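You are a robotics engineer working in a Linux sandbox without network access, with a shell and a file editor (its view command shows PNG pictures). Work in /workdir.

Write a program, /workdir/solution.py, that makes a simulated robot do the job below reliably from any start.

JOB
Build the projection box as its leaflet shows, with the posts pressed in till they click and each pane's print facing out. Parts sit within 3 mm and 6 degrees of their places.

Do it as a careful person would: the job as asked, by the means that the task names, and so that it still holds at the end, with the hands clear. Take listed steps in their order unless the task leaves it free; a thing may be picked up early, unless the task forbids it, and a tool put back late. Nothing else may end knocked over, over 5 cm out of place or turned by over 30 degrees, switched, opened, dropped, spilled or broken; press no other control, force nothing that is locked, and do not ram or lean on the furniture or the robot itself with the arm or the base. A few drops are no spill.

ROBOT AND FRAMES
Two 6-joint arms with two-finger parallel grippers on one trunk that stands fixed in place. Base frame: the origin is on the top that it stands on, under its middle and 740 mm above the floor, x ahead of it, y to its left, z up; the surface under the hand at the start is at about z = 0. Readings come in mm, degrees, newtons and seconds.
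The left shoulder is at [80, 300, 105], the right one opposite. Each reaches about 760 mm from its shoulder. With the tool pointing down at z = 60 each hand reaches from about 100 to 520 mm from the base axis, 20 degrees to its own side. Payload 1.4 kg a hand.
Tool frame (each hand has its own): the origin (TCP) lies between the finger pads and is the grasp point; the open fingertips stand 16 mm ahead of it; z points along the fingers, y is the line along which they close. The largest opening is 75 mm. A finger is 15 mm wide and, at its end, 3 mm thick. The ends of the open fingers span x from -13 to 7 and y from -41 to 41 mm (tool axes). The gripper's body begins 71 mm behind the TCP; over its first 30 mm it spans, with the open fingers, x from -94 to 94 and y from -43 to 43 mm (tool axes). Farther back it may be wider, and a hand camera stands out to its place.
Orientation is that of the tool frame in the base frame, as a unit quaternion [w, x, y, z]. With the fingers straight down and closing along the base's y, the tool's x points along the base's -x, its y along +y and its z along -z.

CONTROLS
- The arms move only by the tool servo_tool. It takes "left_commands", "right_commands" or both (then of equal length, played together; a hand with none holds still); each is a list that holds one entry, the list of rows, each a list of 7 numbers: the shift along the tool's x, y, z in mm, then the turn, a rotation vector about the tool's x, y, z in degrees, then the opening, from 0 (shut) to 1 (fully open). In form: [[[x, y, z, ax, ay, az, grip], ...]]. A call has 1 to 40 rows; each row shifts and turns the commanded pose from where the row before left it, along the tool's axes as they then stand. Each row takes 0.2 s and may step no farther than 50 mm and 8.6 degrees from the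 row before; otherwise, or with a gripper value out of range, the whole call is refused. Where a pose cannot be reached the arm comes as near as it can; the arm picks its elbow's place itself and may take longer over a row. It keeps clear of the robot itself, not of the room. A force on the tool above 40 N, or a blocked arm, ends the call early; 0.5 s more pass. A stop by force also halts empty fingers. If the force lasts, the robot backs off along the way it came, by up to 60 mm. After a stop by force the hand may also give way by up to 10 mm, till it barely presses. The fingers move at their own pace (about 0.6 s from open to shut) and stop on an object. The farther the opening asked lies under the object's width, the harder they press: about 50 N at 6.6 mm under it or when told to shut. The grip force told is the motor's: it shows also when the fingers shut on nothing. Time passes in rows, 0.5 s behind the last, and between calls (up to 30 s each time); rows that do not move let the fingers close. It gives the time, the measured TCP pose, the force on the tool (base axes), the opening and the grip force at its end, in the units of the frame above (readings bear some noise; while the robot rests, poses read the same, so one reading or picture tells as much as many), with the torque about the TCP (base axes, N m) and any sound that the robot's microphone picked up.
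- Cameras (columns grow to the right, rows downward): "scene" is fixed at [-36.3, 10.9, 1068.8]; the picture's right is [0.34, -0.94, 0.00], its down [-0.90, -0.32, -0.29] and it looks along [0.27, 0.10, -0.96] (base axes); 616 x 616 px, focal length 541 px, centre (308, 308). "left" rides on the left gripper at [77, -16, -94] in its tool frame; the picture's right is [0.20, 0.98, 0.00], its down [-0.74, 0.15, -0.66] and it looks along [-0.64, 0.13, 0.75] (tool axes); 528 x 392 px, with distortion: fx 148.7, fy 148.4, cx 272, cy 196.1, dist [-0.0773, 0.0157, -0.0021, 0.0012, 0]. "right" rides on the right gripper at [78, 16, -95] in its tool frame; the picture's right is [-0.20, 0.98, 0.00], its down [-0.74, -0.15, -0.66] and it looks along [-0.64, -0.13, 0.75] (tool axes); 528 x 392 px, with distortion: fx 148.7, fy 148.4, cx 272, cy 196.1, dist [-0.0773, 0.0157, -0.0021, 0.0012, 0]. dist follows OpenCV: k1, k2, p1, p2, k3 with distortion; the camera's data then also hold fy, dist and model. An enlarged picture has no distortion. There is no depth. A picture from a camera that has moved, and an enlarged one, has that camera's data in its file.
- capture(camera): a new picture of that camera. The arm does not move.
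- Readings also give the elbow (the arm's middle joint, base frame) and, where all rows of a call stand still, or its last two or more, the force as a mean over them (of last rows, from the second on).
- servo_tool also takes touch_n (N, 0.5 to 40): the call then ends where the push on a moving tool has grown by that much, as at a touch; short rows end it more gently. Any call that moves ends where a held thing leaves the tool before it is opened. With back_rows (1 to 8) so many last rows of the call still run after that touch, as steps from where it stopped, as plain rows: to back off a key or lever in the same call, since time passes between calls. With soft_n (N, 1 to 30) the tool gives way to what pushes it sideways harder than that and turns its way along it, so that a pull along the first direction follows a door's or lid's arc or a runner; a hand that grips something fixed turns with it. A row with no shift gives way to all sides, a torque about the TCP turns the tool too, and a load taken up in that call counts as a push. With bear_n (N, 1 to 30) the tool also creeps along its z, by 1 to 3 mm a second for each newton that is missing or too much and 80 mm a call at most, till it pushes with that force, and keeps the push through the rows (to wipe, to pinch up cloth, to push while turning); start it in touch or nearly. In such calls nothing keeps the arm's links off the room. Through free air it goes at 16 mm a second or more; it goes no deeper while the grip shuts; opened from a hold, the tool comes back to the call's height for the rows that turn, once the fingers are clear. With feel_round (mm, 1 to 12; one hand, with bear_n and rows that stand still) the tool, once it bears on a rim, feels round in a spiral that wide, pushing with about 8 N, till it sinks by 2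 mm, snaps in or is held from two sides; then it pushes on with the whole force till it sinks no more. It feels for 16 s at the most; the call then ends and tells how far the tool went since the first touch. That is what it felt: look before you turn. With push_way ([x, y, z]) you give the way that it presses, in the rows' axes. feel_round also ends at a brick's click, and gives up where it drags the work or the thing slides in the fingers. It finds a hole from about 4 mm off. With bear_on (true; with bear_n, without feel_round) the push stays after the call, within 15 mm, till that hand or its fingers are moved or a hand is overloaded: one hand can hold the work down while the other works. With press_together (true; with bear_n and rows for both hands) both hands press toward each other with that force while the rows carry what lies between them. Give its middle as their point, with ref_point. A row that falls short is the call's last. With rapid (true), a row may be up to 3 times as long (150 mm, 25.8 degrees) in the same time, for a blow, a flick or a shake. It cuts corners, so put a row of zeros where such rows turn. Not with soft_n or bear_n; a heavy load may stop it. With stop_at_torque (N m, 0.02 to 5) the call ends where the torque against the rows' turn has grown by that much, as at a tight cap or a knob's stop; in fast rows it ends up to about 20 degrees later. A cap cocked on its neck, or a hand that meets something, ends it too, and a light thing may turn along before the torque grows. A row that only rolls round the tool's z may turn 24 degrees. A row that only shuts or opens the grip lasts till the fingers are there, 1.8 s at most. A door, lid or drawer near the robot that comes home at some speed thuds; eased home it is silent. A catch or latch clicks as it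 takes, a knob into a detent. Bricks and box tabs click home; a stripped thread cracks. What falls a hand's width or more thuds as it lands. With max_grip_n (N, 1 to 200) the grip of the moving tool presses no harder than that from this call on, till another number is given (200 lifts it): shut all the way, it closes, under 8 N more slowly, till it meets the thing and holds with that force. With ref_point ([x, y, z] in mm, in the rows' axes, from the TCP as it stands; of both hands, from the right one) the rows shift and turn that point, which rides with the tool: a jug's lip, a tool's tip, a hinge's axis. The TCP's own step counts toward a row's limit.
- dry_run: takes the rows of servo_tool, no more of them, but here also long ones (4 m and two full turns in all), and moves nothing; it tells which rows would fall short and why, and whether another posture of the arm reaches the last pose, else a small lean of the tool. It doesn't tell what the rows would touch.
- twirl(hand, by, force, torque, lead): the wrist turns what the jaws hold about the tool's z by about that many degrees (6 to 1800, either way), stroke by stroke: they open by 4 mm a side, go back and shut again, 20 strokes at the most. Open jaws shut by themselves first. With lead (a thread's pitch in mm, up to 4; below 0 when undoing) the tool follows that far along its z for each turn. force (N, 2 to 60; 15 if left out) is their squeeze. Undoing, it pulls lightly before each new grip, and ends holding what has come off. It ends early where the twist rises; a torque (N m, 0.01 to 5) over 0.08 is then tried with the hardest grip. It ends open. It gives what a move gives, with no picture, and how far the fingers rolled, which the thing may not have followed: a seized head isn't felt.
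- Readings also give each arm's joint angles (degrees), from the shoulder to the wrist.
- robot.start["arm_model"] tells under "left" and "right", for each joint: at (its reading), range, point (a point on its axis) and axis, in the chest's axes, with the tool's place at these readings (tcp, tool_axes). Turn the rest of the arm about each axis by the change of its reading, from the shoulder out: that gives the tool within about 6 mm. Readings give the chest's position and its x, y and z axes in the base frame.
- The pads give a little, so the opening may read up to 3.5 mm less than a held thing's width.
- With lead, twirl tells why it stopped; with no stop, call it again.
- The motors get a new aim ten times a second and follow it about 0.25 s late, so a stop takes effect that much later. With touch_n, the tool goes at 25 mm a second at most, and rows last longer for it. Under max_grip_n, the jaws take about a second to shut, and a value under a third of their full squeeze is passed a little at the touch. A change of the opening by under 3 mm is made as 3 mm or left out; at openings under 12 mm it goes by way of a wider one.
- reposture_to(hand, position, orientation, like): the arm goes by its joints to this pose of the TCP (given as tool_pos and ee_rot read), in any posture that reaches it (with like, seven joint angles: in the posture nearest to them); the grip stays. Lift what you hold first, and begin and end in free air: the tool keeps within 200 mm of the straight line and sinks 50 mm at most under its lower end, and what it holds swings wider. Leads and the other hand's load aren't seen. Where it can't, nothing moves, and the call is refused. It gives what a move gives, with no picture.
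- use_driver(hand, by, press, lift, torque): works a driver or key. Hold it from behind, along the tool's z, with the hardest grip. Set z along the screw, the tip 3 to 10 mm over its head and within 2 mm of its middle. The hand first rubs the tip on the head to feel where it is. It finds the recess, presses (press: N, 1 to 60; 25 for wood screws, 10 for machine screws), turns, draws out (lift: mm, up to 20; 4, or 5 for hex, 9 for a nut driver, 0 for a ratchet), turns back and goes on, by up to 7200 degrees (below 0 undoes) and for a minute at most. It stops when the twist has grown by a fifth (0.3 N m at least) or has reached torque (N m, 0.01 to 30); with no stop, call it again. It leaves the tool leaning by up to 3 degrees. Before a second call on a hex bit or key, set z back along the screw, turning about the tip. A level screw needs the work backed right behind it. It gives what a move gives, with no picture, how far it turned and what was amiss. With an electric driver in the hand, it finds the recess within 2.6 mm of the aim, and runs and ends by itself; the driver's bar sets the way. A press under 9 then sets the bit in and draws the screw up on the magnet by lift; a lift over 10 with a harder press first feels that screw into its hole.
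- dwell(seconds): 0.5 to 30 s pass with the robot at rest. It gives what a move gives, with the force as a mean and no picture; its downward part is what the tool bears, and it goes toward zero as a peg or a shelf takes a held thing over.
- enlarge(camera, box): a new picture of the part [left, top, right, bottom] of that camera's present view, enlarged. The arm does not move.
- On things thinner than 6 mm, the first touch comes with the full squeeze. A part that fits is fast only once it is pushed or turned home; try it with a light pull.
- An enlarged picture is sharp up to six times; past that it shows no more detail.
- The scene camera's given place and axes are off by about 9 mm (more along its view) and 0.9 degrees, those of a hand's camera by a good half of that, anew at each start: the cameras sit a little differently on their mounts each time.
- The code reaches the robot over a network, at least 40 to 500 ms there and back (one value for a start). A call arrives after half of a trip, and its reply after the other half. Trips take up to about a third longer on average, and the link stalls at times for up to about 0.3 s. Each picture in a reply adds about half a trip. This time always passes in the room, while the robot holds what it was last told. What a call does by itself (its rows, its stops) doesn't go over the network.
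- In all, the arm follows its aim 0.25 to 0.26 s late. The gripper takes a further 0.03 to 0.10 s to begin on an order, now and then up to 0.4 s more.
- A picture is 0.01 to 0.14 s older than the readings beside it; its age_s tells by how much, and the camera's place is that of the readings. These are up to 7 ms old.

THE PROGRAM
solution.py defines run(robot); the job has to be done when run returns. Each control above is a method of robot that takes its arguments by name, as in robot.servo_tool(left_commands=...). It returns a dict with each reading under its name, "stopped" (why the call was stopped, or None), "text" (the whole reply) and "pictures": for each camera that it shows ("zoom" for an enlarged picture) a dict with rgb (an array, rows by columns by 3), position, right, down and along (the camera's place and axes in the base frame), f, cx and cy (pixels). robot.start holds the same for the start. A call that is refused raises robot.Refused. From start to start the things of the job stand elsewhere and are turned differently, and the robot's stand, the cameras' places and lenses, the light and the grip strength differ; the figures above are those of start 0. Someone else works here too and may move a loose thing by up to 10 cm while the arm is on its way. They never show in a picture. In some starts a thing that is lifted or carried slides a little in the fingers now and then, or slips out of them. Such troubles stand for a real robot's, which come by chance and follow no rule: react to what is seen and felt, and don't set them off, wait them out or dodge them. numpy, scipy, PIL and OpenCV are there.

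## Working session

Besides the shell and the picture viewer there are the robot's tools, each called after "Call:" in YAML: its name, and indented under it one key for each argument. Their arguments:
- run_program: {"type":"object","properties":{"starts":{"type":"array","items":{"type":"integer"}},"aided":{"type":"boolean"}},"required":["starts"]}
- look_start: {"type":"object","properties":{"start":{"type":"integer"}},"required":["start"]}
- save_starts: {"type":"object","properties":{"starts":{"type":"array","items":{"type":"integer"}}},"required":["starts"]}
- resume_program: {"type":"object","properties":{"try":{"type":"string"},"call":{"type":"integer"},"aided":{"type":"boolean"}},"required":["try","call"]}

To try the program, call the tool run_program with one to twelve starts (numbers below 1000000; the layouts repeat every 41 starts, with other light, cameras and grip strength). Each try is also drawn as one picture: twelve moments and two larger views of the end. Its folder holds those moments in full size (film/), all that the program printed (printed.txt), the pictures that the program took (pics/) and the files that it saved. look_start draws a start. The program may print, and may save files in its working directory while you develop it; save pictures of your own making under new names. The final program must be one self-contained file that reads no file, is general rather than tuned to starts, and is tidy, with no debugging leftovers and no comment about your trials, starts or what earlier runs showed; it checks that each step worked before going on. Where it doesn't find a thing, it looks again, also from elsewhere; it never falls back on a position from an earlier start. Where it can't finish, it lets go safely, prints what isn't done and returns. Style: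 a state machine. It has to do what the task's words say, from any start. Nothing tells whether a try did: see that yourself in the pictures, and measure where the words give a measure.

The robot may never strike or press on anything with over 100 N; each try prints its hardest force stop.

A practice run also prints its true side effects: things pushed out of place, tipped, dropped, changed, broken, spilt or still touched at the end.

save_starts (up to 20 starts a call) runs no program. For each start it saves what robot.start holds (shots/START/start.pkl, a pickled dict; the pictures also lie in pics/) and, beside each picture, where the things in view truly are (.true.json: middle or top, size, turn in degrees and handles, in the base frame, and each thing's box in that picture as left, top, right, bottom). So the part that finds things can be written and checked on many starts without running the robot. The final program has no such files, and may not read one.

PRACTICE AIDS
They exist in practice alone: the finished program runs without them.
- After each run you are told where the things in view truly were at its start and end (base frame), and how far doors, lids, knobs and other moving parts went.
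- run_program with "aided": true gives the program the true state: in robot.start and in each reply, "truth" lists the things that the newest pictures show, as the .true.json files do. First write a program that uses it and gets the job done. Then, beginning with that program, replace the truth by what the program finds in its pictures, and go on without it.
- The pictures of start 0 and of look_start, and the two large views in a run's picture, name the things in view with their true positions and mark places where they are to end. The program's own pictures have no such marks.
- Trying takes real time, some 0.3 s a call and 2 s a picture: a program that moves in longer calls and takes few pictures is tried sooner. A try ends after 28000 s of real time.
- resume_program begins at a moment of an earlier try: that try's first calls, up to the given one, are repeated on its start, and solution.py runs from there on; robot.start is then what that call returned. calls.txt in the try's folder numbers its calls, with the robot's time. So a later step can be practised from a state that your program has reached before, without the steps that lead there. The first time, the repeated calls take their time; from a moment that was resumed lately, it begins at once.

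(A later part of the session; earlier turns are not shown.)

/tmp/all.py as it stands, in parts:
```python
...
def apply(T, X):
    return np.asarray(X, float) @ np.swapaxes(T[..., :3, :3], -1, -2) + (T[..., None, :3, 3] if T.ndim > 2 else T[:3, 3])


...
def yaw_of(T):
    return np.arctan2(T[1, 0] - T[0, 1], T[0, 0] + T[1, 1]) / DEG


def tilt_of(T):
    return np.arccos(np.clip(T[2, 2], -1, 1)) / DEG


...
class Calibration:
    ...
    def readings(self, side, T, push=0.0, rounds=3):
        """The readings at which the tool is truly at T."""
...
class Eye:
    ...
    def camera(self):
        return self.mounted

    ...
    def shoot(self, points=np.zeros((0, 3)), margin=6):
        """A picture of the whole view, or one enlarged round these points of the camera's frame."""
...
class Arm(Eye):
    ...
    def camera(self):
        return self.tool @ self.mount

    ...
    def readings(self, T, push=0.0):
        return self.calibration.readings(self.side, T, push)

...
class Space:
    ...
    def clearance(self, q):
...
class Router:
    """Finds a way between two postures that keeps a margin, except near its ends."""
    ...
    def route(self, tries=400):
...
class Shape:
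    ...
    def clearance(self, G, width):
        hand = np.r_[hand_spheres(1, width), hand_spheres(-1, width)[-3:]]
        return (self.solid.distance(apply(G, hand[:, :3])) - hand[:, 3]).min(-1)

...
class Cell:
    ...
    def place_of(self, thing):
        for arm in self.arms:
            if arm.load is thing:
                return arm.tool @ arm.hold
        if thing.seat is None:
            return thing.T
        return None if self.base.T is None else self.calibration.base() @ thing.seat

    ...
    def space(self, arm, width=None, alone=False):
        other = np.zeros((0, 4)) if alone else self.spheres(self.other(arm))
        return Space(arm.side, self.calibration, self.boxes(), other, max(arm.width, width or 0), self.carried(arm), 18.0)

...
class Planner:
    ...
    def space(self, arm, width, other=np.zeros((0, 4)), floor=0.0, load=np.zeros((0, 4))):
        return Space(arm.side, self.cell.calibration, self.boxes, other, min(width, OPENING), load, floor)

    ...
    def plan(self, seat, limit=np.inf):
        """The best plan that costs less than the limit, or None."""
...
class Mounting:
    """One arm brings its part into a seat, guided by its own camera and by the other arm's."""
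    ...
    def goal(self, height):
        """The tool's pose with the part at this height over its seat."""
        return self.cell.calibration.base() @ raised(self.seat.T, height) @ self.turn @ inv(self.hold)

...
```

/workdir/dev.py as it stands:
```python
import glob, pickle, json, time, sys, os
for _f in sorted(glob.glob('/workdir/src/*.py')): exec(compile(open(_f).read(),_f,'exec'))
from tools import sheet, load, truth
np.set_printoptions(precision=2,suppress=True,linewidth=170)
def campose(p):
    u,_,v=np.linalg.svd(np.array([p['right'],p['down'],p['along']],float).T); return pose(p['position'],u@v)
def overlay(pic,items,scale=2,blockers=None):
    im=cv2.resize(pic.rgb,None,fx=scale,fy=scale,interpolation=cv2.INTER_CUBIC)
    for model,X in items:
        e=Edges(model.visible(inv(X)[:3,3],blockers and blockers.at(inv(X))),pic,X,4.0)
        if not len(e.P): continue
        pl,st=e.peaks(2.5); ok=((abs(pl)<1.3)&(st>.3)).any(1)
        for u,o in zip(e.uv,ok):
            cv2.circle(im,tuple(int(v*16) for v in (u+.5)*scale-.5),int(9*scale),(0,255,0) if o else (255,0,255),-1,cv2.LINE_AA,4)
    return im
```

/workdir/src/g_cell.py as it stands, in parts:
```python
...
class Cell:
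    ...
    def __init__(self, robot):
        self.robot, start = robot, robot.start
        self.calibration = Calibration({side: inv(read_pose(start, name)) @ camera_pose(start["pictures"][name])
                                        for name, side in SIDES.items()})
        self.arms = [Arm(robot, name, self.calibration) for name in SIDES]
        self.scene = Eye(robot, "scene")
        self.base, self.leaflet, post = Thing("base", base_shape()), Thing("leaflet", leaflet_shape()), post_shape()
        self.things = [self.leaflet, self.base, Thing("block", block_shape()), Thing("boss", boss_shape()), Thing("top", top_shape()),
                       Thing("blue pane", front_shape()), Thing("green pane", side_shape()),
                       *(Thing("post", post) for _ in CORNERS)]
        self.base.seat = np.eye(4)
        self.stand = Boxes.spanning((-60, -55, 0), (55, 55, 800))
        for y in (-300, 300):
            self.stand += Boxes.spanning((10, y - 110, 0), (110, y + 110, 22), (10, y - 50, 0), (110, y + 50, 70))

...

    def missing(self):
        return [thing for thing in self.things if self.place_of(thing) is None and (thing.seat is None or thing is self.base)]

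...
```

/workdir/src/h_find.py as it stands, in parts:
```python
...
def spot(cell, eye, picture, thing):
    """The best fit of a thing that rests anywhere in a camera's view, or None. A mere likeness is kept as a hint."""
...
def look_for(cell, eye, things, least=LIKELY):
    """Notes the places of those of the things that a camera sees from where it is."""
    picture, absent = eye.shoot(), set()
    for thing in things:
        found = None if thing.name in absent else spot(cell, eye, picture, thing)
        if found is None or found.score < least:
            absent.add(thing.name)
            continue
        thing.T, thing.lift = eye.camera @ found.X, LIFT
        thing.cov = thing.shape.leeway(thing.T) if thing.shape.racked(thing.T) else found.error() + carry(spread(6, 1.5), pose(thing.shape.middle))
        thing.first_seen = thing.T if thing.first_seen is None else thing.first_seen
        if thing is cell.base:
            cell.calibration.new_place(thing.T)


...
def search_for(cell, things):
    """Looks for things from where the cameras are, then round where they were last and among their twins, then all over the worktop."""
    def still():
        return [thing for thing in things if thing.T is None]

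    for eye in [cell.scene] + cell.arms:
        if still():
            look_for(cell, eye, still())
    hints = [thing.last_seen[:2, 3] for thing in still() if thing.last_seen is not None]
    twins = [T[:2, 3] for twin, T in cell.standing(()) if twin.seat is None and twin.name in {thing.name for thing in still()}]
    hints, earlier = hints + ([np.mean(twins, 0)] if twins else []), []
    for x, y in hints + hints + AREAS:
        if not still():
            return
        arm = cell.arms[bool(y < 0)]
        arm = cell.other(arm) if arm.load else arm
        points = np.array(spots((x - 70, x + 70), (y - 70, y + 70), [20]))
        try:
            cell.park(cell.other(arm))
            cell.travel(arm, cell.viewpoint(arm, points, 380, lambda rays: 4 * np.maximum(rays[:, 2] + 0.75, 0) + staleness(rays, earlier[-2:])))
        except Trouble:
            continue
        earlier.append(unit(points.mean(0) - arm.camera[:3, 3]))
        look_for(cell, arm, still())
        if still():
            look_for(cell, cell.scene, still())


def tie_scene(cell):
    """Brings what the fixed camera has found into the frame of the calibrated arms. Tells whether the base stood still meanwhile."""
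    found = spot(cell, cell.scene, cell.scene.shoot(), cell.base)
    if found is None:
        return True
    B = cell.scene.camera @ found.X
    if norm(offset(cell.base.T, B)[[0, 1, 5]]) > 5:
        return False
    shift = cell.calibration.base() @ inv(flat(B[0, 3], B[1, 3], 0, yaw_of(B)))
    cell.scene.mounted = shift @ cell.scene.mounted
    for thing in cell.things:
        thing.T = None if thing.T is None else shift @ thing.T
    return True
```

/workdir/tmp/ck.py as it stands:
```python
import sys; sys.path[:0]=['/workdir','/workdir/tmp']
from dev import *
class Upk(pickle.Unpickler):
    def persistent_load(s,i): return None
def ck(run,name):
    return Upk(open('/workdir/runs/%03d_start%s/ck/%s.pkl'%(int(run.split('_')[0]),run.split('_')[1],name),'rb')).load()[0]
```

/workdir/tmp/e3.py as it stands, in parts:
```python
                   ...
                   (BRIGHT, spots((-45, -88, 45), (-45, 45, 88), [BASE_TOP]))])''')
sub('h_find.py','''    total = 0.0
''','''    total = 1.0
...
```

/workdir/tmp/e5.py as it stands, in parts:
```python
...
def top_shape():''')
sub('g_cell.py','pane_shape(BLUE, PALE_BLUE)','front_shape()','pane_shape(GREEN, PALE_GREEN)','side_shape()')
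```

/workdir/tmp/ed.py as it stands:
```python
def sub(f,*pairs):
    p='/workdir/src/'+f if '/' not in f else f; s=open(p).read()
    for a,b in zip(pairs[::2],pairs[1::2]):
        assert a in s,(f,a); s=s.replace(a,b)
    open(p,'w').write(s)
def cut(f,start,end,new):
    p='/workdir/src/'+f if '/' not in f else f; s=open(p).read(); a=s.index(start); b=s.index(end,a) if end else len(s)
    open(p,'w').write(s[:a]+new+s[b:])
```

```bash
cd /workdir && cat > tmp/t7.py <<'EOF'
from ck import *
job=ck('46_37','262_present'); cell=job.cell; arm=job.holder
m=Mounting(cell,arm,job.seat,job.plan.turn)
q=arm.readings(np.array([m.goal(job.seat.depth+RISE+more) for more in (24,12,0)]))
print(cell.space(arm).clearance(q), cell.space(arm).clearance(arm.q))
for t in cell.things:
    T=cell.place_of(t)
    if t is arm.load: continue
    sp=cell.space(arm); sp.boxes=t.shape.solid.at(T); sp.other=np.zeros((0,4))
    print(t.name,apply(T,t.shape.middle).round(),round(yaw_of(T)),round(tilt_of(T)),sp.clearance(q).round(),sp.clearance(arm.q).round())
for mg,tr in EFFORTS: print(Router(cell.space(arm),arm.q,q[0],mg).route(tr))
EOF
cd tmp && python t7.py
```

```text
[ 4.6  -0.93 -6.46] 50.866371154785156
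leaflet [412. 361. 130.] 6 5 [ 5. -1. -6.] 51.0
base [353. 136.  15.] 90 0 [45. 33. 21.] 88.0
boss [115. 508.  24.] 4 2 [57. 45. 33.] 88.0
top [269. 438.  21.] 105 7 [57. 45. 33.] 88.0
blue pane [148.  52.  57.] -31 5 [57. 45. 33.] 88.0
green pane [ 385. -163.   57.] -88 1 [57. 45. 33.] 88.0
post [83. 76. 70.] 4 1 [57. 45. 33.] 88.0
post [85. 40. 70.] -8 3 [57. 45. 33.] 88.0
post [ 217. -270.   72.] 3 1 [57. 45. 33.] 88.0
post [211. -85.  68.] 3 0 [57. 45. 33.] 88.0
[array([ 36.74, -14.78, 126.48,  24.68, 115.86,  23.97])]
[array([ 36.74, -14.78, 126.48,  24.68, 115.86,  23.97])]
[array([ 36.74, -14.78, 126.48,  24.68, 115.86,  23.97])]
```

```bash
cd /workdir/tmp && cat > e1.py <<'EOF'
from ed import *
sub("g_cell.py", '''        self.scene = Eye(robot, "scene")
''', '''        self.scene = Eye(robot, "scene")
        # How far a degree's error in the fixed camera's mounting shifts things over the worktop.
        sight = self.scene.camera[:3, 3] - (330, 150, 0)
        self.slack = DEG * sight @ sight / max(sight[2], 1)
''', '''    def missing(self):''', '''    def trusts(self, eye, thing):
        """A fixed camera that is far off or low places things badly; for the base a rough place will do."""
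        return eye is not self.scene or self.slack < (70 if thing is self.base else 35)

    def missing(self):''')
sub("h_find.py", '''    picture, absent = eye.shoot(), set()
    for thing in things:
''', '''    things, absent = [thing for thing in things if cell.trusts(eye, thing)], set()
    picture = eye.shoot() if things else None
    for thing in things:
''', '''    found = spot(cell, cell.scene, cell.scene.shoot(), cell.base)
    if found is None:
''', '''    found = cell.trusts(cell.scene, cell.base) and spot(cell, cell.scene, cell.scene.shoot(), cell.base)
    if not found:
''', '''    cell.scene.mounted = shift @ cell.scene.mounted
''', '''    cell.scene.mounted, cell.slack = shift @ cell.scene.mounted, cell.slack / 2
''', '''    for eye in [cell.scene] + cell.arms:
        if still():
            look_for(cell, eye, still())
''', '''    for eye in [cell.scene] + cell.arms:
        look_for(cell, eye, still())
''', '''        look_for(cell, arm, still())
        if still():
            look_for(cell, cell.scene, still())
''', '''        for eye in (arm, cell.scene):
            look_for(cell, eye, still())
''')
EOF
python e1.py; cd ..; grep -n "def new_place" -A14 src/c_kinematics.py; grep -n "def forget" -A8 src/c_kinematics.py
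cat > tmp/cfg.json <<'EOF'
{"dump":1,"setbacks":6,"stop":{"pick":1},"patch":"cell.slack=200"}
EOF
```

```text
130:    def new_place(self, B):
131-        """The base stands somewhere new from here on."""
132-        self.places.append(np.array([B[0, 3], B[1, 3], yaw_of(B)]))
133-
134-    def base(self):
135-        x, y, yaw = self.places[-1]
136-        return flat(x, y, 0, yaw)
137-
138-    def learn(self, side, q, push, found):
139-        """Adds a fit of the base and solves for both arms and all places of the base together."""
140-        self.sightings.append((side, q, push, found.X, found.cov, len(self.places) - 1))
141-        first = {s: k * self.N for k, s in enumerate(self.values)}
142-        size = 2 * self.N + 3 * len(self.places)
143-        for _ in range(4):
144-            H, g = np.eye(size) * 1e-6, np.zeros(size)
91:    def forget(self):
92-        self.values = {side: self.MEAN.copy() for side in self.mounts}
93-        self.covs = {side: np.diag(self.SIGMA ** 2) for side in self.mounts}
94-        self.sightings = []
95-        self.places = []
96-
97-    def tool(self, side, q, push=0.0, values=None):
98-        """The true tool pose for readings q; push is the way in which each motor last drove."""
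99-        v = self.values[side] if values is None else values
```

Call:
run_program:
  starts: [37,26,34,12,22,39]
  aided: true

```text
start 37: the program ran to its end; ended at 247 s after 112 calls; force stops 0; side effects: none; picture: runs/048_start37/film.png
truly, at the start (base frame, mm): projection base middle [366.0, 136.0, 15.0], turned 89.0 degrees; orange step block middle [212.0, 611.0, 33.0], turned 5.0 degrees; orange round boss middle [189.0, 436.0, 28.0], turned -132.0 degrees; blue pane middle [311.0, -162.0, 57.0], turned -88.0 degrees; green pane middle [396.0, -159.0, 57.0], turned -88.0 degrees; yellow pane middle [366.0, 350.0, 20.0], turned 106.0 degrees; grooved post middle [220.0, -86.0, 70.0], turned -88.0 degrees; grooved post middle [222.0, -146.0, 70.0], turned -88.0 degrees; grooved post middle [224.0, -206.0, 70.0], turned -88.0 degrees; grooved post middle [226.0, -266.0, 70.0], turned -88.0 degrees; parts board middle [338.0, -171.0, 14.0], turned -88.0 degrees; parts board middle [333.0, 473.0, 13.0], turned -89.0 degrees; projection box leaflet middle [631.0, 199.0, 133.0], turned -90.0 degrees; parts board middle [545.0, 435.0, -226.0], turned -90.0 degrees
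truly, at the end (base frame, mm): projection base middle [366.0, 136.0, 15.0], turned 89.0 degrees; orange step block middle [212.0, 611.0, 33.0], turned 5.0 degrees; orange round boss middle [189.0, 436.0, 28.0], turned -132.0 degrees; blue pane middle [311.0, -162.0, 57.0], turned -88.0 degrees; green pane middle [396.0, -159.0, 57.0], turned -88.0 degrees; yellow pane middle [366.0, 350.0, 20.0], turned 106.0 degrees; grooved post middle [220.0, -86.0, 70.0], turned -88.0 degrees; grooved post middle [222.0, -146.0, 70.0], turned -88.0 degrees; grooved post middle [224.0, -206.0, 70.0], turned -88.0 degrees; grooved post middle [226.0, -266.0, 70.0], turned -88.0 degrees; parts board middle [333.0, 473.0, 13.0], turned -89.0 degrees; parts board middle [338.0, -171.0, 14.0], turned -88.0 degrees

start 26: the program ran to its end; ended at 476 s after 214 calls; force stops 0; side effects: none; picture: runs/048_start26/film.png
truly, at the start (base frame, mm): projection base middle [336.0, 165.0, 15.0], turned 19.0 degrees; orange step block middle [231.0, 388.0, 35.0], turned 104.0 degrees; orange round boss middle [215.0, 610.0, 28.0], turned 35.0 degrees; blue pane middle [301.0, -166.0, 57.0], turned -96.0 degrees; green pane middle [385.0, -175.0, 57.0], turned -96.0 degrees; yellow pane middle [461.0, 501.0, 25.0], turned 89.0 degrees; grooved post middle [221.0, -78.0, 70.0], turned -96.0 degrees; grooved post middle [214.0, -137.0, 70.0], turned -96.0 degrees; grooved post middle [208.0, -197.0, 70.0], turned -96.0 degrees; grooved post middle [202.0, -257.0, 70.0], turned -96.0 degrees; parts board middle [326.0, -179.0, 14.0], turned -96.0 degrees; parts board middle [345.0, 496.0, 13.0], turned -90.0 degrees; projection box leaflet middle [623.0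, 92.0, 133.0], turned -88.0 degrees
truly, at the end (base frame, mm): projection base middle [336.0, 165.0, 15.0], turned 19.0 degrees; orange step block middle [231.0, 388.0, 35.0], turned 104.0 degrees; orange round boss middle [215.0, 610.0, 28.0], turned 35.0 degrees; blue pane middle [301.0, -166.0, 57.0], turned -96.0 degrees; green pane middle [385.0, -175.0, 57.0], turned -96.0 degrees; yellow pane middle [461.0, 501.0, 25.0], turned 89.0 degrees; grooved post middle [221.0, -78.0, 70.0], turned -96.0 degrees; grooved post middle [214.0, -137.0, 70.0], turned -96.0 degrees; grooved post middle [208.0, -197.0, 70.0], turned -96.0 degrees; grooved post middle [202.0, -257.0, 70.0], turned -96.0 degrees; parts board middle [345.0, 496.0, 13.0], turned -90.0 degrees; parts board middle [326.0, -179.0, 14.0], turned -96.0 degrees
120 Setback in the state 'search': the post cannot be found
174 Setback in the state 'search': the post cannot be found

start 34: the program ran to its end; ended at 315 s after 153 calls; force stops 0; side effects: none; picture: runs/048_start34/film.png
truly, at the start (base frame, mm): projection base middle [261.0, 131.0, 15.0], turned -57.0 degrees; orange step block middle [191.0, 615.0, 33.0], turned -68.0 degrees; orange round boss middle [408.0, 354.0, 28.0], turned 68.0 degrees; blue pane middle [294.0, -151.0, 57.0], turned -92.0 degrees; green pane middle [379.0, -154.0, 57.0], turned -92.0 degrees; yellow pane middle [363.0, 551.0, 23.0], turned -171.0 degrees; grooved post middle [208.0, -67.0, 70.0], turned -92.0 degrees; grooved post middle [206.0, -127.0, 70.0], turned -92.0 degrees; grooved post middle [204.0, -187.0, 70.0], turned -92.0 degrees; grooved post middle [201.0, -247.0, 70.0], turned -92.0 degrees; parts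 board middle [320.0, -162.0, 14.0], turned -92.0 degrees; parts board middle [318.0, 470.0, 13.0], turned -88.0 degrees; projection box leaflet middle [602.0, 114.0, 133.0], turned -90.0 degrees
truly, at the end (base frame, mm): projection base middle [261.0, 131.0, 15.0], turned -57.0 degrees; orange step block middle [191.0, 615.0, 33.0], turned -68.0 degrees; orange round boss middle [408.0, 354.0, 28.0], turned 68.0 degrees; blue pane middle [294.0, -151.0, 57.0], turned -92.0 degrees; green pane middle [379.0, -154.0, 57.0], turned -92.0 degrees; yellow pane middle [363.0, 551.0, 23.0], turned -171.0 degrees; grooved post middle [208.0, -67.0, 70.0], turned -92.0 degrees; grooved post middle [206.0, -127.0, 70.0], turned -92.0 degrees; grooved post middle [204.0, -187.0, 70.0], turned -92.0 degrees; grooved post middle [201.0, -247.0, 70.0], turned -92.0 degrees; parts board middle [318.0, 470.0, 13.0], turned -88.0 degrees; parts board middle [320.0, -162.0, 14.0], turned -92.0 degrees
120 Setback in the state 'search': the post cannot be found

start 12: the program ran to its end; ended at 353 s after 161 calls; force stops 0; side effects: none; picture: runs/048_start12/film.png
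truly, at the start (base frame, mm): projection base middle [294.0, 92.0, 15.0], turned 163.0 degrees; orange step block middle [282.0, 492.0, 35.0], turned -165.0 degrees; orange round boss middle [122.0, 461.0, 14.0], turned 133.0 degrees; blue pane middle [298.0, -264.0, 57.0], turned -90.0 degrees; green pane middle [383.0, -263.0, 57.0], turned -90.0 degrees; yellow pane middle [426.0, 419.0, 27.0], turned -179.0 degrees; grooved post middle [209.0, -184.0, 70.0], turned -90.0 degrees; grooved post middle [209.0, -244.0, 70.0], turned -90.0 degrees; grooved post middle [209.0, -304.0, 70.0], turned -90.0 degrees; grooved post middle [209.0, -364.0, 70.0], turned -90.0 degrees; parts board middle [324.0, -274.0, 14.0], turned -90.0 degrees; parts board middle [356.0, 375.0, 13.0], turned -90.0 degrees; projection box leaflet middle [626.0, 60.0, 133.0], turned -90.0 degrees
truly, at the end (base frame, mm): projection base middle [294.0, 92.0, 15.0], turned 163.0 degrees; orange step block middle [282.0, 492.0, 35.0], turned -165.0 degrees; orange round boss middle [122.0, 461.0, 14.0], turned 133.0 degrees; blue pane middle [298.0, -264.0, 57.0], turned -90.0 degrees; green pane middle [383.0, -263.0, 57.0], turned -90.0 degrees; yellow pane middle [426.0, 419.0, 27.0], turned -179.0 degrees; grooved post middle [209.0, -184.0, 70.0], turned -90.0 degrees; grooved post middle [209.0, -244.0, 70.0], turned -90.0 degrees; grooved post middle [209.0, -304.0, 70.0], turned -90.0 degrees; grooved post middle [209.0, -364.0, 70.0], turned -90.0 degrees; parts board middle [356.0, 375.0, 13.0], turned -90.0 degrees; parts board middle [324.0, -274.0, 14.0], turned -90.0 degrees

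start 22: the program ran to its end; ended at 628 s after 253 calls; force stops 0; side effects: none; picture: runs/048_start22/film.png
truly, at the start (base frame, mm): projection base middle [312.0, -33.0, 15.0], turned -62.0 degrees; orange step block middle [197.0, 161.0, 35.0], turned -46.0 degrees; orange round boss middle [275.0, 205.0, 28.0], turned -163.0 degrees; blue pane middle [310.0, -380.0, 57.0], turned -99.0 degrees; green pane middle [393.0, -393.0, 57.0], turned -99.0 degrees; yellow pane middle [477.0, 324.0, 24.0], turned -167.0 degrees; grooved post middle [235.0, -286.0, 70.0], turned -99.0 degrees; grooved post middle [226.0, -345.0, 70.0], turned -99.0 degrees; grooved post middle [216.0, -405.0, 70.0], turned -99.0 degrees; grooved post middle [206.0, -464.0, 70.0], turned -99.0 degrees; parts board middle [356.0, 275.0, 13.0], turned -90.0 degrees; parts board middle [334.0, -394.0, 14.0], turned -99.0 degrees; projection box leaflet middle [626.0, -40.0, 133.0], turned -90.0 degrees
truly, at the end (base frame, mm): projection base middle [312.0, -33.0, 15.0], turned -62.0 degrees; orange step block middle [197.0, 161.0, 35.0], turned -46.0 degrees; orange round boss middle [275.0, 205.0, 28.0], turned -163.0 degrees; blue pane middle [310.0, -380.0, 57.0], turned -99.0 degrees; green pane middle [393.0, -393.0, 57.0], turned -99.0 degrees; yellow pane middle [477.0, 324.0, 24.0], turned -167.0 degrees; grooved post middle [235.0, -286.0, 70.0], turned -99.0 degrees; grooved post middle [226.0, -345.0, 70.0], turned -99.0 degrees; grooved post middle [216.0, -405.0, 70.0], turned -99.0 degrees; grooved post middle [206.0, -464.0, 70.0], turned -99.0 degrees; parts board middle [356.0, 275.0, 13.0], turned -90.0 degrees; projection box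 leaflet middle [626.0, -40.0, 133.0], turned -90.0 degrees

start 39: the program ran to its end; ended at 391 s after 175 calls; force stops 0; side effects: none; picture: runs/048_start39/film.png
truly, at the start (base frame, mm): projection base middle [361.0, 133.0, 15.0], turned 84.0 degrees; orange step block middle [176.0, 402.0, 33.0], turned 23.0 degrees; orange round boss middle [497.0, 369.0, 28.0], turned 38.0 degrees; blue pane middle [311.0, -183.0, 57.0], turned -82.0 degrees; green pane middle [395.0, -171.0, 57.0], turned -82.0 degrees; yellow pane middle [390.0, 507.0, 27.0], turned 97.0 degrees; grooved post middle [212.0, -116.0, 70.0], turned -82.0 degrees; grooved post middle [221.0, -175.0, 70.0], turned -82.0 degrees; grooved post middle [229.0, -235.0, 70.0], turned -82.0 degrees; grooved post middle [237.0, -294.0, 70.0], turned -82.0 degrees; parts board middle [339.0, -189.0, 14.0], turned -82.0 degrees; parts board middle [356.0, 475.0, 13.0], turned -90.0 degrees; projection box leaflet middle [626.0, 160.0, 133.0], turned -90.0 degrees
truly, at the end (base frame, mm): projection base middle [361.0, 133.0, 15.0], turned 84.0 degrees; orange step block middle [176.0, 402.0, 33.0], turned 23.0 degrees; orange round boss middle [497.0, 369.0, 28.0], turned 38.0 degrees; blue pane middle [311.0, -183.0, 57.0], turned -82.0 degrees; green pane middle [395.0, -171.0, 57.0], turned -82.0 degrees; yellow pane middle [390.0, 507.0, 27.0], turned 97.0 degrees; grooved post middle [212.0, -116.0, 70.0], turned -82.0 degrees; grooved post middle [237.0, -294.0, 70.0], turned -82.0 degrees; parts board middle [356.0, 475.0, 13.0], turned -90.0 degrees; parts board middle [339.0, -189.0, 14.0], turned -82.0 degrees
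108 Setback in the state 'search': the post cannot be found
150 Setback in the state 'search': the post cannot be found
```

```bash
cd /workdir; for s in 37 26 34 12 22 39; do echo "== $s"; grep -E " spot (left|right) .* [01]\.[0-9]|STATE|TROUBLE" runs/048_start$s/log.txt | grep -v " fit" | cut -c1-100; done
```

```text
== 37
  0    0.0 STATE start (real 0 s)
  6   14.0 STATE search (real 10 s)
 12   19.3  spot left base 0.98 (2 11 0, -2 4)
 12   19.3 STATE calibrate (real 28 s)
 53  121.7 STATE search (real 117 s)
 55  121.7  spot left leaflet 0.84 ??
 68  144.7  spot left block 0.97 (-21 0 1, 1 0)
 69  144.7  spot left boss 0.90 (-18 -1 4, 0 0)
 70  144.7  spot left top 0.91 (-16 1 1, 0 0)
 86  184.3  spot left blue pane 0.86 (-9 0 0, 1 0)
 87  184.3  spot left post 0.92 (-11 0 0, 0 0)
101  208.5  spot right post 0.81 (-11 -2 1, 1 0)
102  208.5  spot right post 0.85 (-12 -2 1, 0 0)
108  235.0  spot left green pane 0.91 (-10 0 0, 1 0)
109  235.0  spot left post 0.93 (-11 -1 0, 0 0)
109  235.0 STATE choose (real 294 s)
109  235.0 STATE locate (real 294 s)
112  246.6 STATE pick (real 302 s)
== 26
  0    0.0 STATE start (real 0 s)
  6   14.9 STATE search (real 11 s)
 12   22.3  spot left base 1.00 (6 -3 6, -1 1)
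 12   22.3 STATE calibrate (real 29 s)
 52  122.2 STATE search (real 113 s)
 57  122.2  spot left top 0.93 (-19 10 4, 1 0)
 59  122.2  spot right leaflet 0.78 ??
 63  139.9  spot left block 0.98 (-13 6 0, 1 0)
 64  139.9  spot left boss 0.78 (-21 3 3, 0 1)
 90  172.8  spot left post 0.78 (8 -6 -12, 19 0)BAD
116  243.7  spot right blue pane 0.92 (3 6 0, 1 0)
120  243.7  spot right green pane 0.99 (5 8 0, 1 0)
120  243.7 TROUBLE search:81 < step:30 Trouble
120  243.7 STATE recover (real 324 s)
121  258.3 STATE search (real 326 s)
127  265.5  spot right post 0.88 (3 5 1, 1 0)
174  382.3  spot right post 0.87 (5 1 1, 1 0)
174  382.3 TROUBLE search:81 < step:30 Trouble
174  382.3 STATE recover (real 462 s)
175  388.2 STATE search (real 465 s)
209  457.8  spot right post 0.83 (8 2 2, 1 1)
209  457.8 STATE choose (real 533 s)
209  457.8 STATE locate (real 533 s)
214  475.2 STATE pick (real 544 s)
== 34
  0    0.0 STATE start (real 0 s)
  6   13.8 STATE search (real 10 s)
 17   31.3  spot left base 0.99 (-3 6 -15, 0 2)
 17   31.3 STATE calibrate (real 33 s)
 58  128.5 STATE search (real 118 s)
 67  128.5  spot right leaflet 0.67 ??
 75  145.9  spot left boss 0.93 (2 -1 4, 0 0)
 76  145.9  spot left top 0.93 (5 -3 1, 0 0)
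 83  168.7  spot left block 0.97 (6 0 0, -1 0)
 90  185.6  spot left blue pane 0.95 (-3 -3 0, -1 0)
 94  185.6  spot left green pane 0.95 (-2 -7 0, -1 0)
 95  185.6  spot left post 0.91 (0 -3 0, 1 0)
120  241.8 TROUBLE search:81 < step:30 Trouble
120  241.8 STATE recover (real 311 s)
121  249.8 STATE search (real 314 s)
130  262.2  spot right post 0.86 (-4 -1 1, -1 0)
131  262.2  spot right post 0.89 (-2 0 0, -3 0)
148  302.5  spot right post 0.85 (-5 -2 0, -1 0)
148  302.5 STATE choose (real 386 s)
148  302.5 STATE locate (real 386 s)
153  314.7 STATE pick (real 394 s)
== 12
  0    0.0 STATE start (real 0 s)
  6   13.7 STATE search (real 10 s)
 26   57.8  spot left base 1.00 (12 -3 -4, -2 3)
 26   57.8 STATE calibrate (real 66 s)
 68  163.4 STATE search (real 155 s)
 84  163.4  spot right leaflet 1.00 ??
 96  193.9  spot left top 0.87 (-10 -4 0, 0 0)
108  229.6  spot left block 0.99 (-11 -3 -1, 0 0)
142  303.1  spot left boss 0.88 (-8 -3 4, 0 0)
151  321.8  spot right blue pane 0.78 (-19 -27 -15, 1 12)
152  321.8  spot right green pane 0.83 (-12 -7 0, 0 0)
153  321.8  spot right post 0.93 (-11 -4 0, 0 0)
154  321.8  spot right post 0.85 (-12 -4 0, 0 0)
155  321.8  spot right post 0.78 (-12 -4 -1, 0 1)
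156  321.8  spot right post 0.82 (-12 -3 1, 0 1)
156  321.8 STATE choose (real 455 s)
156  321.8 STATE locate (real 455 s)
161  353.1 STATE pick (real 466 s)
== 22
  0    0.0 STATE start (real 0 s)
  6   15.9 STATE search (real 12 s)
 21   40.7  spot left base 1.00 (-3 -7 6, 0 1)
 21   40.7 STATE calibrate (real 51 s)
 61  137.5 STATE search (real 133 s)
 77  137.5  spot right leaflet 1.00 ??
 79  137.5  spot right green pane 0.94 (-1 1 0, 0 0)
168  376.2  spot left top 0.83 (-8 6 -2, 0 0)
194  462.5  spot right blue pane 0.97 (-4 1 0, 0 -1)
195  462.5  spot right post 0.92 (-4 1 0, 0 0)
196  462.5  spot right post 0.88 (-4 2 1, 0 0)
197  462.5  spot right post 0.91 (-3 1 0, 0 0)
206  496.1  spot left block 0.99 (-5 3 0, 0 0)
236  572.0  spot left boss 0.77 (-5 6 3, 0 1)
249  611.8  spot right post 0.86 (-4 1 1, 0 0)
249  611.8 STATE choose (real 817 s)
249  611.8 STATE locate (real 817 s)
253  627.6 STATE pick (real 828 s)
== 39
  0    0.0 STATE start (real 0 s)
  6   14.4 STATE search (real 10 s)
 17   37.4  spot left base 0.99 (2 -6 3, -1 0)
 17   37.4 STATE calibrate (real 38 s)
 57  139.1 STATE search (real 121 s)
 60  139.1  spot left leaflet 0.63 ??
 68  156.7  spot left block 0.93 (-1 0 -2, 0 0)
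 69  156.7  spot left boss 0.95 (-4 -3 1, 0 1)
 70  156.7  spot left top 0.94 (-1 -2 0, 0 0)
 78  177.5  spot left green pane 0.83 (-2 -2 0, 0 0)
105  234.8  spot right blue pane 0.90 (-4 -2 0, 0 0)
106  234.8  spot right post 0.94 (-3 -2 0, 0 0)
108  234.8  spot right post 0.67 (12 -11 0, 8 5)
108  234.8 TROUBLE search:81 < step:30 Trouble
108  234.8 STATE recover (real 295 s)
109  246.9 STATE search (real 298 s)
148  324.6  spot right post 0.92 (-4 -2 0, 0 0)
150  324.6 TROUBLE search:81 < step:30 Trouble
150  324.6 STATE recover (real 403 s)
151  334.5 STATE search (real 405 s)
170  375.8  spot right post 0.87 (-4 -2 1, 0 0)
170  375.8 STATE choose (real 452 s)
170  375.8 STATE locate (real 452 s)
175  390.6 STATE pick (real 462 s)
```

```bash
cd /workdir && sed -n '/STATE search (real 113/,/STATE recover (real 462/p' runs/048_start26/log.txt | cut -c1-120 | grep -E "post|STATE" | head -120; ls runs/048_start26/pics | grep -E "(left|right).png" | tr '\n' ' '
```

```text
 52  122.2 STATE search (real 113 s)
 57  122.2  spot left post None
 59  122.2  spot right post None
 72  139.9   fit033 spot l post share 0.21 n 281 moved [ 8.4 -2.2  0.1 -2.6 -1.2 73.7] d 278 3.7s
 73  139.9   fit034 spot l post share 0.24 n 177 moved [-7.8 -5.9 -0.2 -3.4 10.3  7.9] d 318 3.1s
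 74  139.9   fit035 spot l post share 0.19 n 453 moved [-1.7 -4.7 -8.4 -8.9 -1.5  6.1] d 282 1.2s
 74  139.9  spot left post None
 88  172.8   fit044 spot l post share 0.74 n 551 moved [-10.2  -5.2  -3.7   1.5  -0.6 -70.1] d 418 2.7s
 88  172.8   fit045 spot l post share 0.74 n 542 moved [ 1.3 -6.5 -2.9 -1.3 -0.3 -0.1] d 419 0.8s
 89  172.8   fit046 spot l post share 0.29 n 261 moved [-0.9 -1.1  3.2  2.3 -1.2  0.2] d 533 2.7s
 90  172.8   fit047 spot l post share 0.73 n 377 moved [  0.4  -3.3  90.8  73.2 -66.1 -73.6] d 428 3.4s
 90  172.8   fit048 spot l post share 0.81 n 318 moved [  0.4  -8.  -13.   -0.5  -0.    0.9] d 432 1.1s
 90  172.8  spot left post 0.78 (8 -6 -12, 19 0)BAD
 91  172.8   fit049 spot l post share 0.35 n 167 moved [ 4.5 -3.7  7.3 -6.1  4.9  0.1] d 566 2.1s
 92  172.8   fit050 spot l post share 0.32 n 176 moved [  6.4  -1.6 107.2 176.1   1.3   1.8] d 584 1.2s
 93  172.8   fit051 spot l post share 0.36 n 162 moved [ 8.1 12.3  6.3  7.4 -3.2 -0. ] d 535 1.2s
 94  172.8   fit052 spot l post share 0.43 n 557 moved [ 5.4 11.3  2.4 -0.8  0.8 -1.6] d 493 1.8s
 94  172.8  spot left post None
 97  208.5  spot left post None
101  213.9   fit053 spot l post share 0.25 n 229 moved [-6.4  1.3  2.4  2.6  2.4 -2.7] d 337 1.9s
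102  213.9   fit054 spot l post share 0.13 n 189 moved [  -1.6   -0.9   89.4 -158.2   -2.6    1.6] d 341 1.3s
103  213.9   fit055 spot l post share 0.20 n 192 moved [ -2.8 -17.4   0.  -13.8   0.1  -1. ] d 348 2.4s
104  213.9   fit056 spot l post share 0.03 n 379 moved [   0.9  -31.7   88.8 -141.7   -0.9    0.4] d 344 3.5s
104  213.9  spot left post None
108  225.9   fit057 spot l post share 0.58 n 515 moved [ -9.4 -25.1 -11.5  -0.8   0.6 -11.2] d 506 1.7s
109  225.9   fit058 spot l post share 0.24 n 714 moved [   2.4   -9.5  106.2 -174.5    2.6    2.3] d 493 1.2s
110  225.9   fit059 spot l post share 0.58 n 452 moved [-16.4  21.3 120.3 161.2  27.   -5.2] d 558 2.6s
110  225.9  spot left post None
120  243.7  spot right post None
120  243.7 PRINT Setback in the state 'search': the post cannot be found
120  243.7 STATE recover (real 324 s)
121  258.3 STATE search (real 326 s)
122  258.3  spot left post None
123  258.3  spot right post None
127  265.5   fit067 spot r post share 0.88 n 428 moved [ -4.5   1.4   1.   -0.    0.1 -40.2] d 264 1.3s
127  265.5   fit068 spot r post share 0.88 n 428 moved [-0.4 -0.1  1.  -0.   0.  -0. ] d 264 0.7s
127  265.5  spot right post 0.88 (3 5 1, 1 0)
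128  265.5   fit069 spot r post share 0.87 n 297 moved [ -7.9 -17.9   0.6  -0.    0.1  -4.1] d 277 1.5s
128  265.5   fit070 spot r post share 0.87 n 297 moved [-0.2 -0.3  0.7 -0.   0.  -0. ] d 277 1.6s
129  265.5   fit071 spot r post share 0.33 n 270 moved [ 11.    2.2 102.9 174.1   2.   -3.3] d 347 3.8s
129  265.5  spot right post None
133  279.3   fit072 spot r post share 0.19 n 535 moved [-3.1 -4.   1.8  0.7 -1.5 50.5] d 329 1.5s
133  279.3  spot right post None
139  294.3   fit073 spot l post share 0.42 n 120 moved [-38.6 -19.  -18.4  16.1  89.1  17. ] d 253 4.0s
140  294.3   fit074 spot l post share 0.27 n 551 moved [ -10.    -3.3  101.7 -176.2  -26.8    0.3] d 277 3.2s
141  294.3   fit075 spot l post share 0.20 n 251 moved [  -3.1  -82.8   50.7 -118.2    3.4   -3.5] d 320 3.9s
141  294.3  spot left post None
147  318.7   fit076 spot r post share 0.23 n 371 moved [  65.4  -47.8   -7.1 -102.5   37.4   96.6] d 303 2.0s
148  318.7   fit077 spot r post share 0.27 n 394 moved [   1.1   -2.3  102.2 -175.4   -8.9   -0.9] d 306 1.0s
148  318.7  spot right post None
154  336.4   fit078 spot l post share 0.36 n 490 moved [-17.8  23.4   8.2  27.2  86.8 -33.6] d 307 2.1s
155  336.4   fit079 spot l post share 0.29 n 619 moved [  12.1   -5.3  104.9 -174.     6.8   11.7] d 380 1.8s
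156  336.4   fit080 spot l post share 0.18 n 620 moved [-3.8  1.2 -3.2  8.   3.1  5. ] d 317 1.0s
156  336.4  spot left post None
159  349.9  spot left post None
163  356.1   fit081 spot l post share 0.23 n 304 moved [  39.7   57.    -6.8  107.7   35.3 -110.1] d 365 2.5s
164  356.1   fit082 spot l post share 0.27 n 198 moved [ 30.3  54.   -6.7  95.7  46.9 -97.1] d 368 2.8s
165  356.1   fit083 spot l post share 0.21 n 322 moved [ 1.8 30.5 10.7 32.2  1.4 -7.6] d 386 2.2s
165  356.1  spot left post None
168  372.2  spot left post None
174  382.3   fit084 spot r post share 0.66 n 322 moved [-11.   -0.9   4.3   0.   -0.4  23.5] d 290 1.7s
174  382.3   fit085 spot r post share 0.88 n 307 moved [-4.7  1.3  1.2  0.1  0.7  7.9] d 292 0.7s
174  382.3  spot right post 0.87 (5 1 1, 1 0)
174  382.3  spot right post None
174  382.3 PRINT Setback in the state 'search': the post cannot be found
174  382.3 STATE recover (real 462 s)
000_left.png 000_right.png 009_left.png 010_right.png 014_left.png 070_left.png 076_right.png 081_left.png 101_left.png 123_left.png 126_left.png 134_left.png 143_right.png 151_left.png 152_right.png 156_right.png 163_right.png 170_left.png 179_right.png 187_left.png 194_left.png 197_left.png 204_left.png 209_right.png 212_left.png 213_right.png 219_left.png 227_left.png 230_left.png 233_left.png 240_left.png 247_right.png 
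```

```bash
cd /workdir && python - <<'EOF'
import cv2,numpy as np,glob
fs=sorted(glob.glob('runs/048_start26/pics/*_left.png')+glob.glob('runs/048_start26/pics/*_right.png'))[5:30]
ims=[]
for f in fs:
    im=cv2.resize(cv2.imread(f),(352,261)); cv2.putText(im,f.split('/')[-1],(5,18),0,0.6,(0,0,255),2); ims.append(im)
cv2.imwrite('tmp/v.png',np.vstack([np.hstack(ims[i:i+5]) for i in range(0,25,5)]))
EOF
```

```text
(no output)
```

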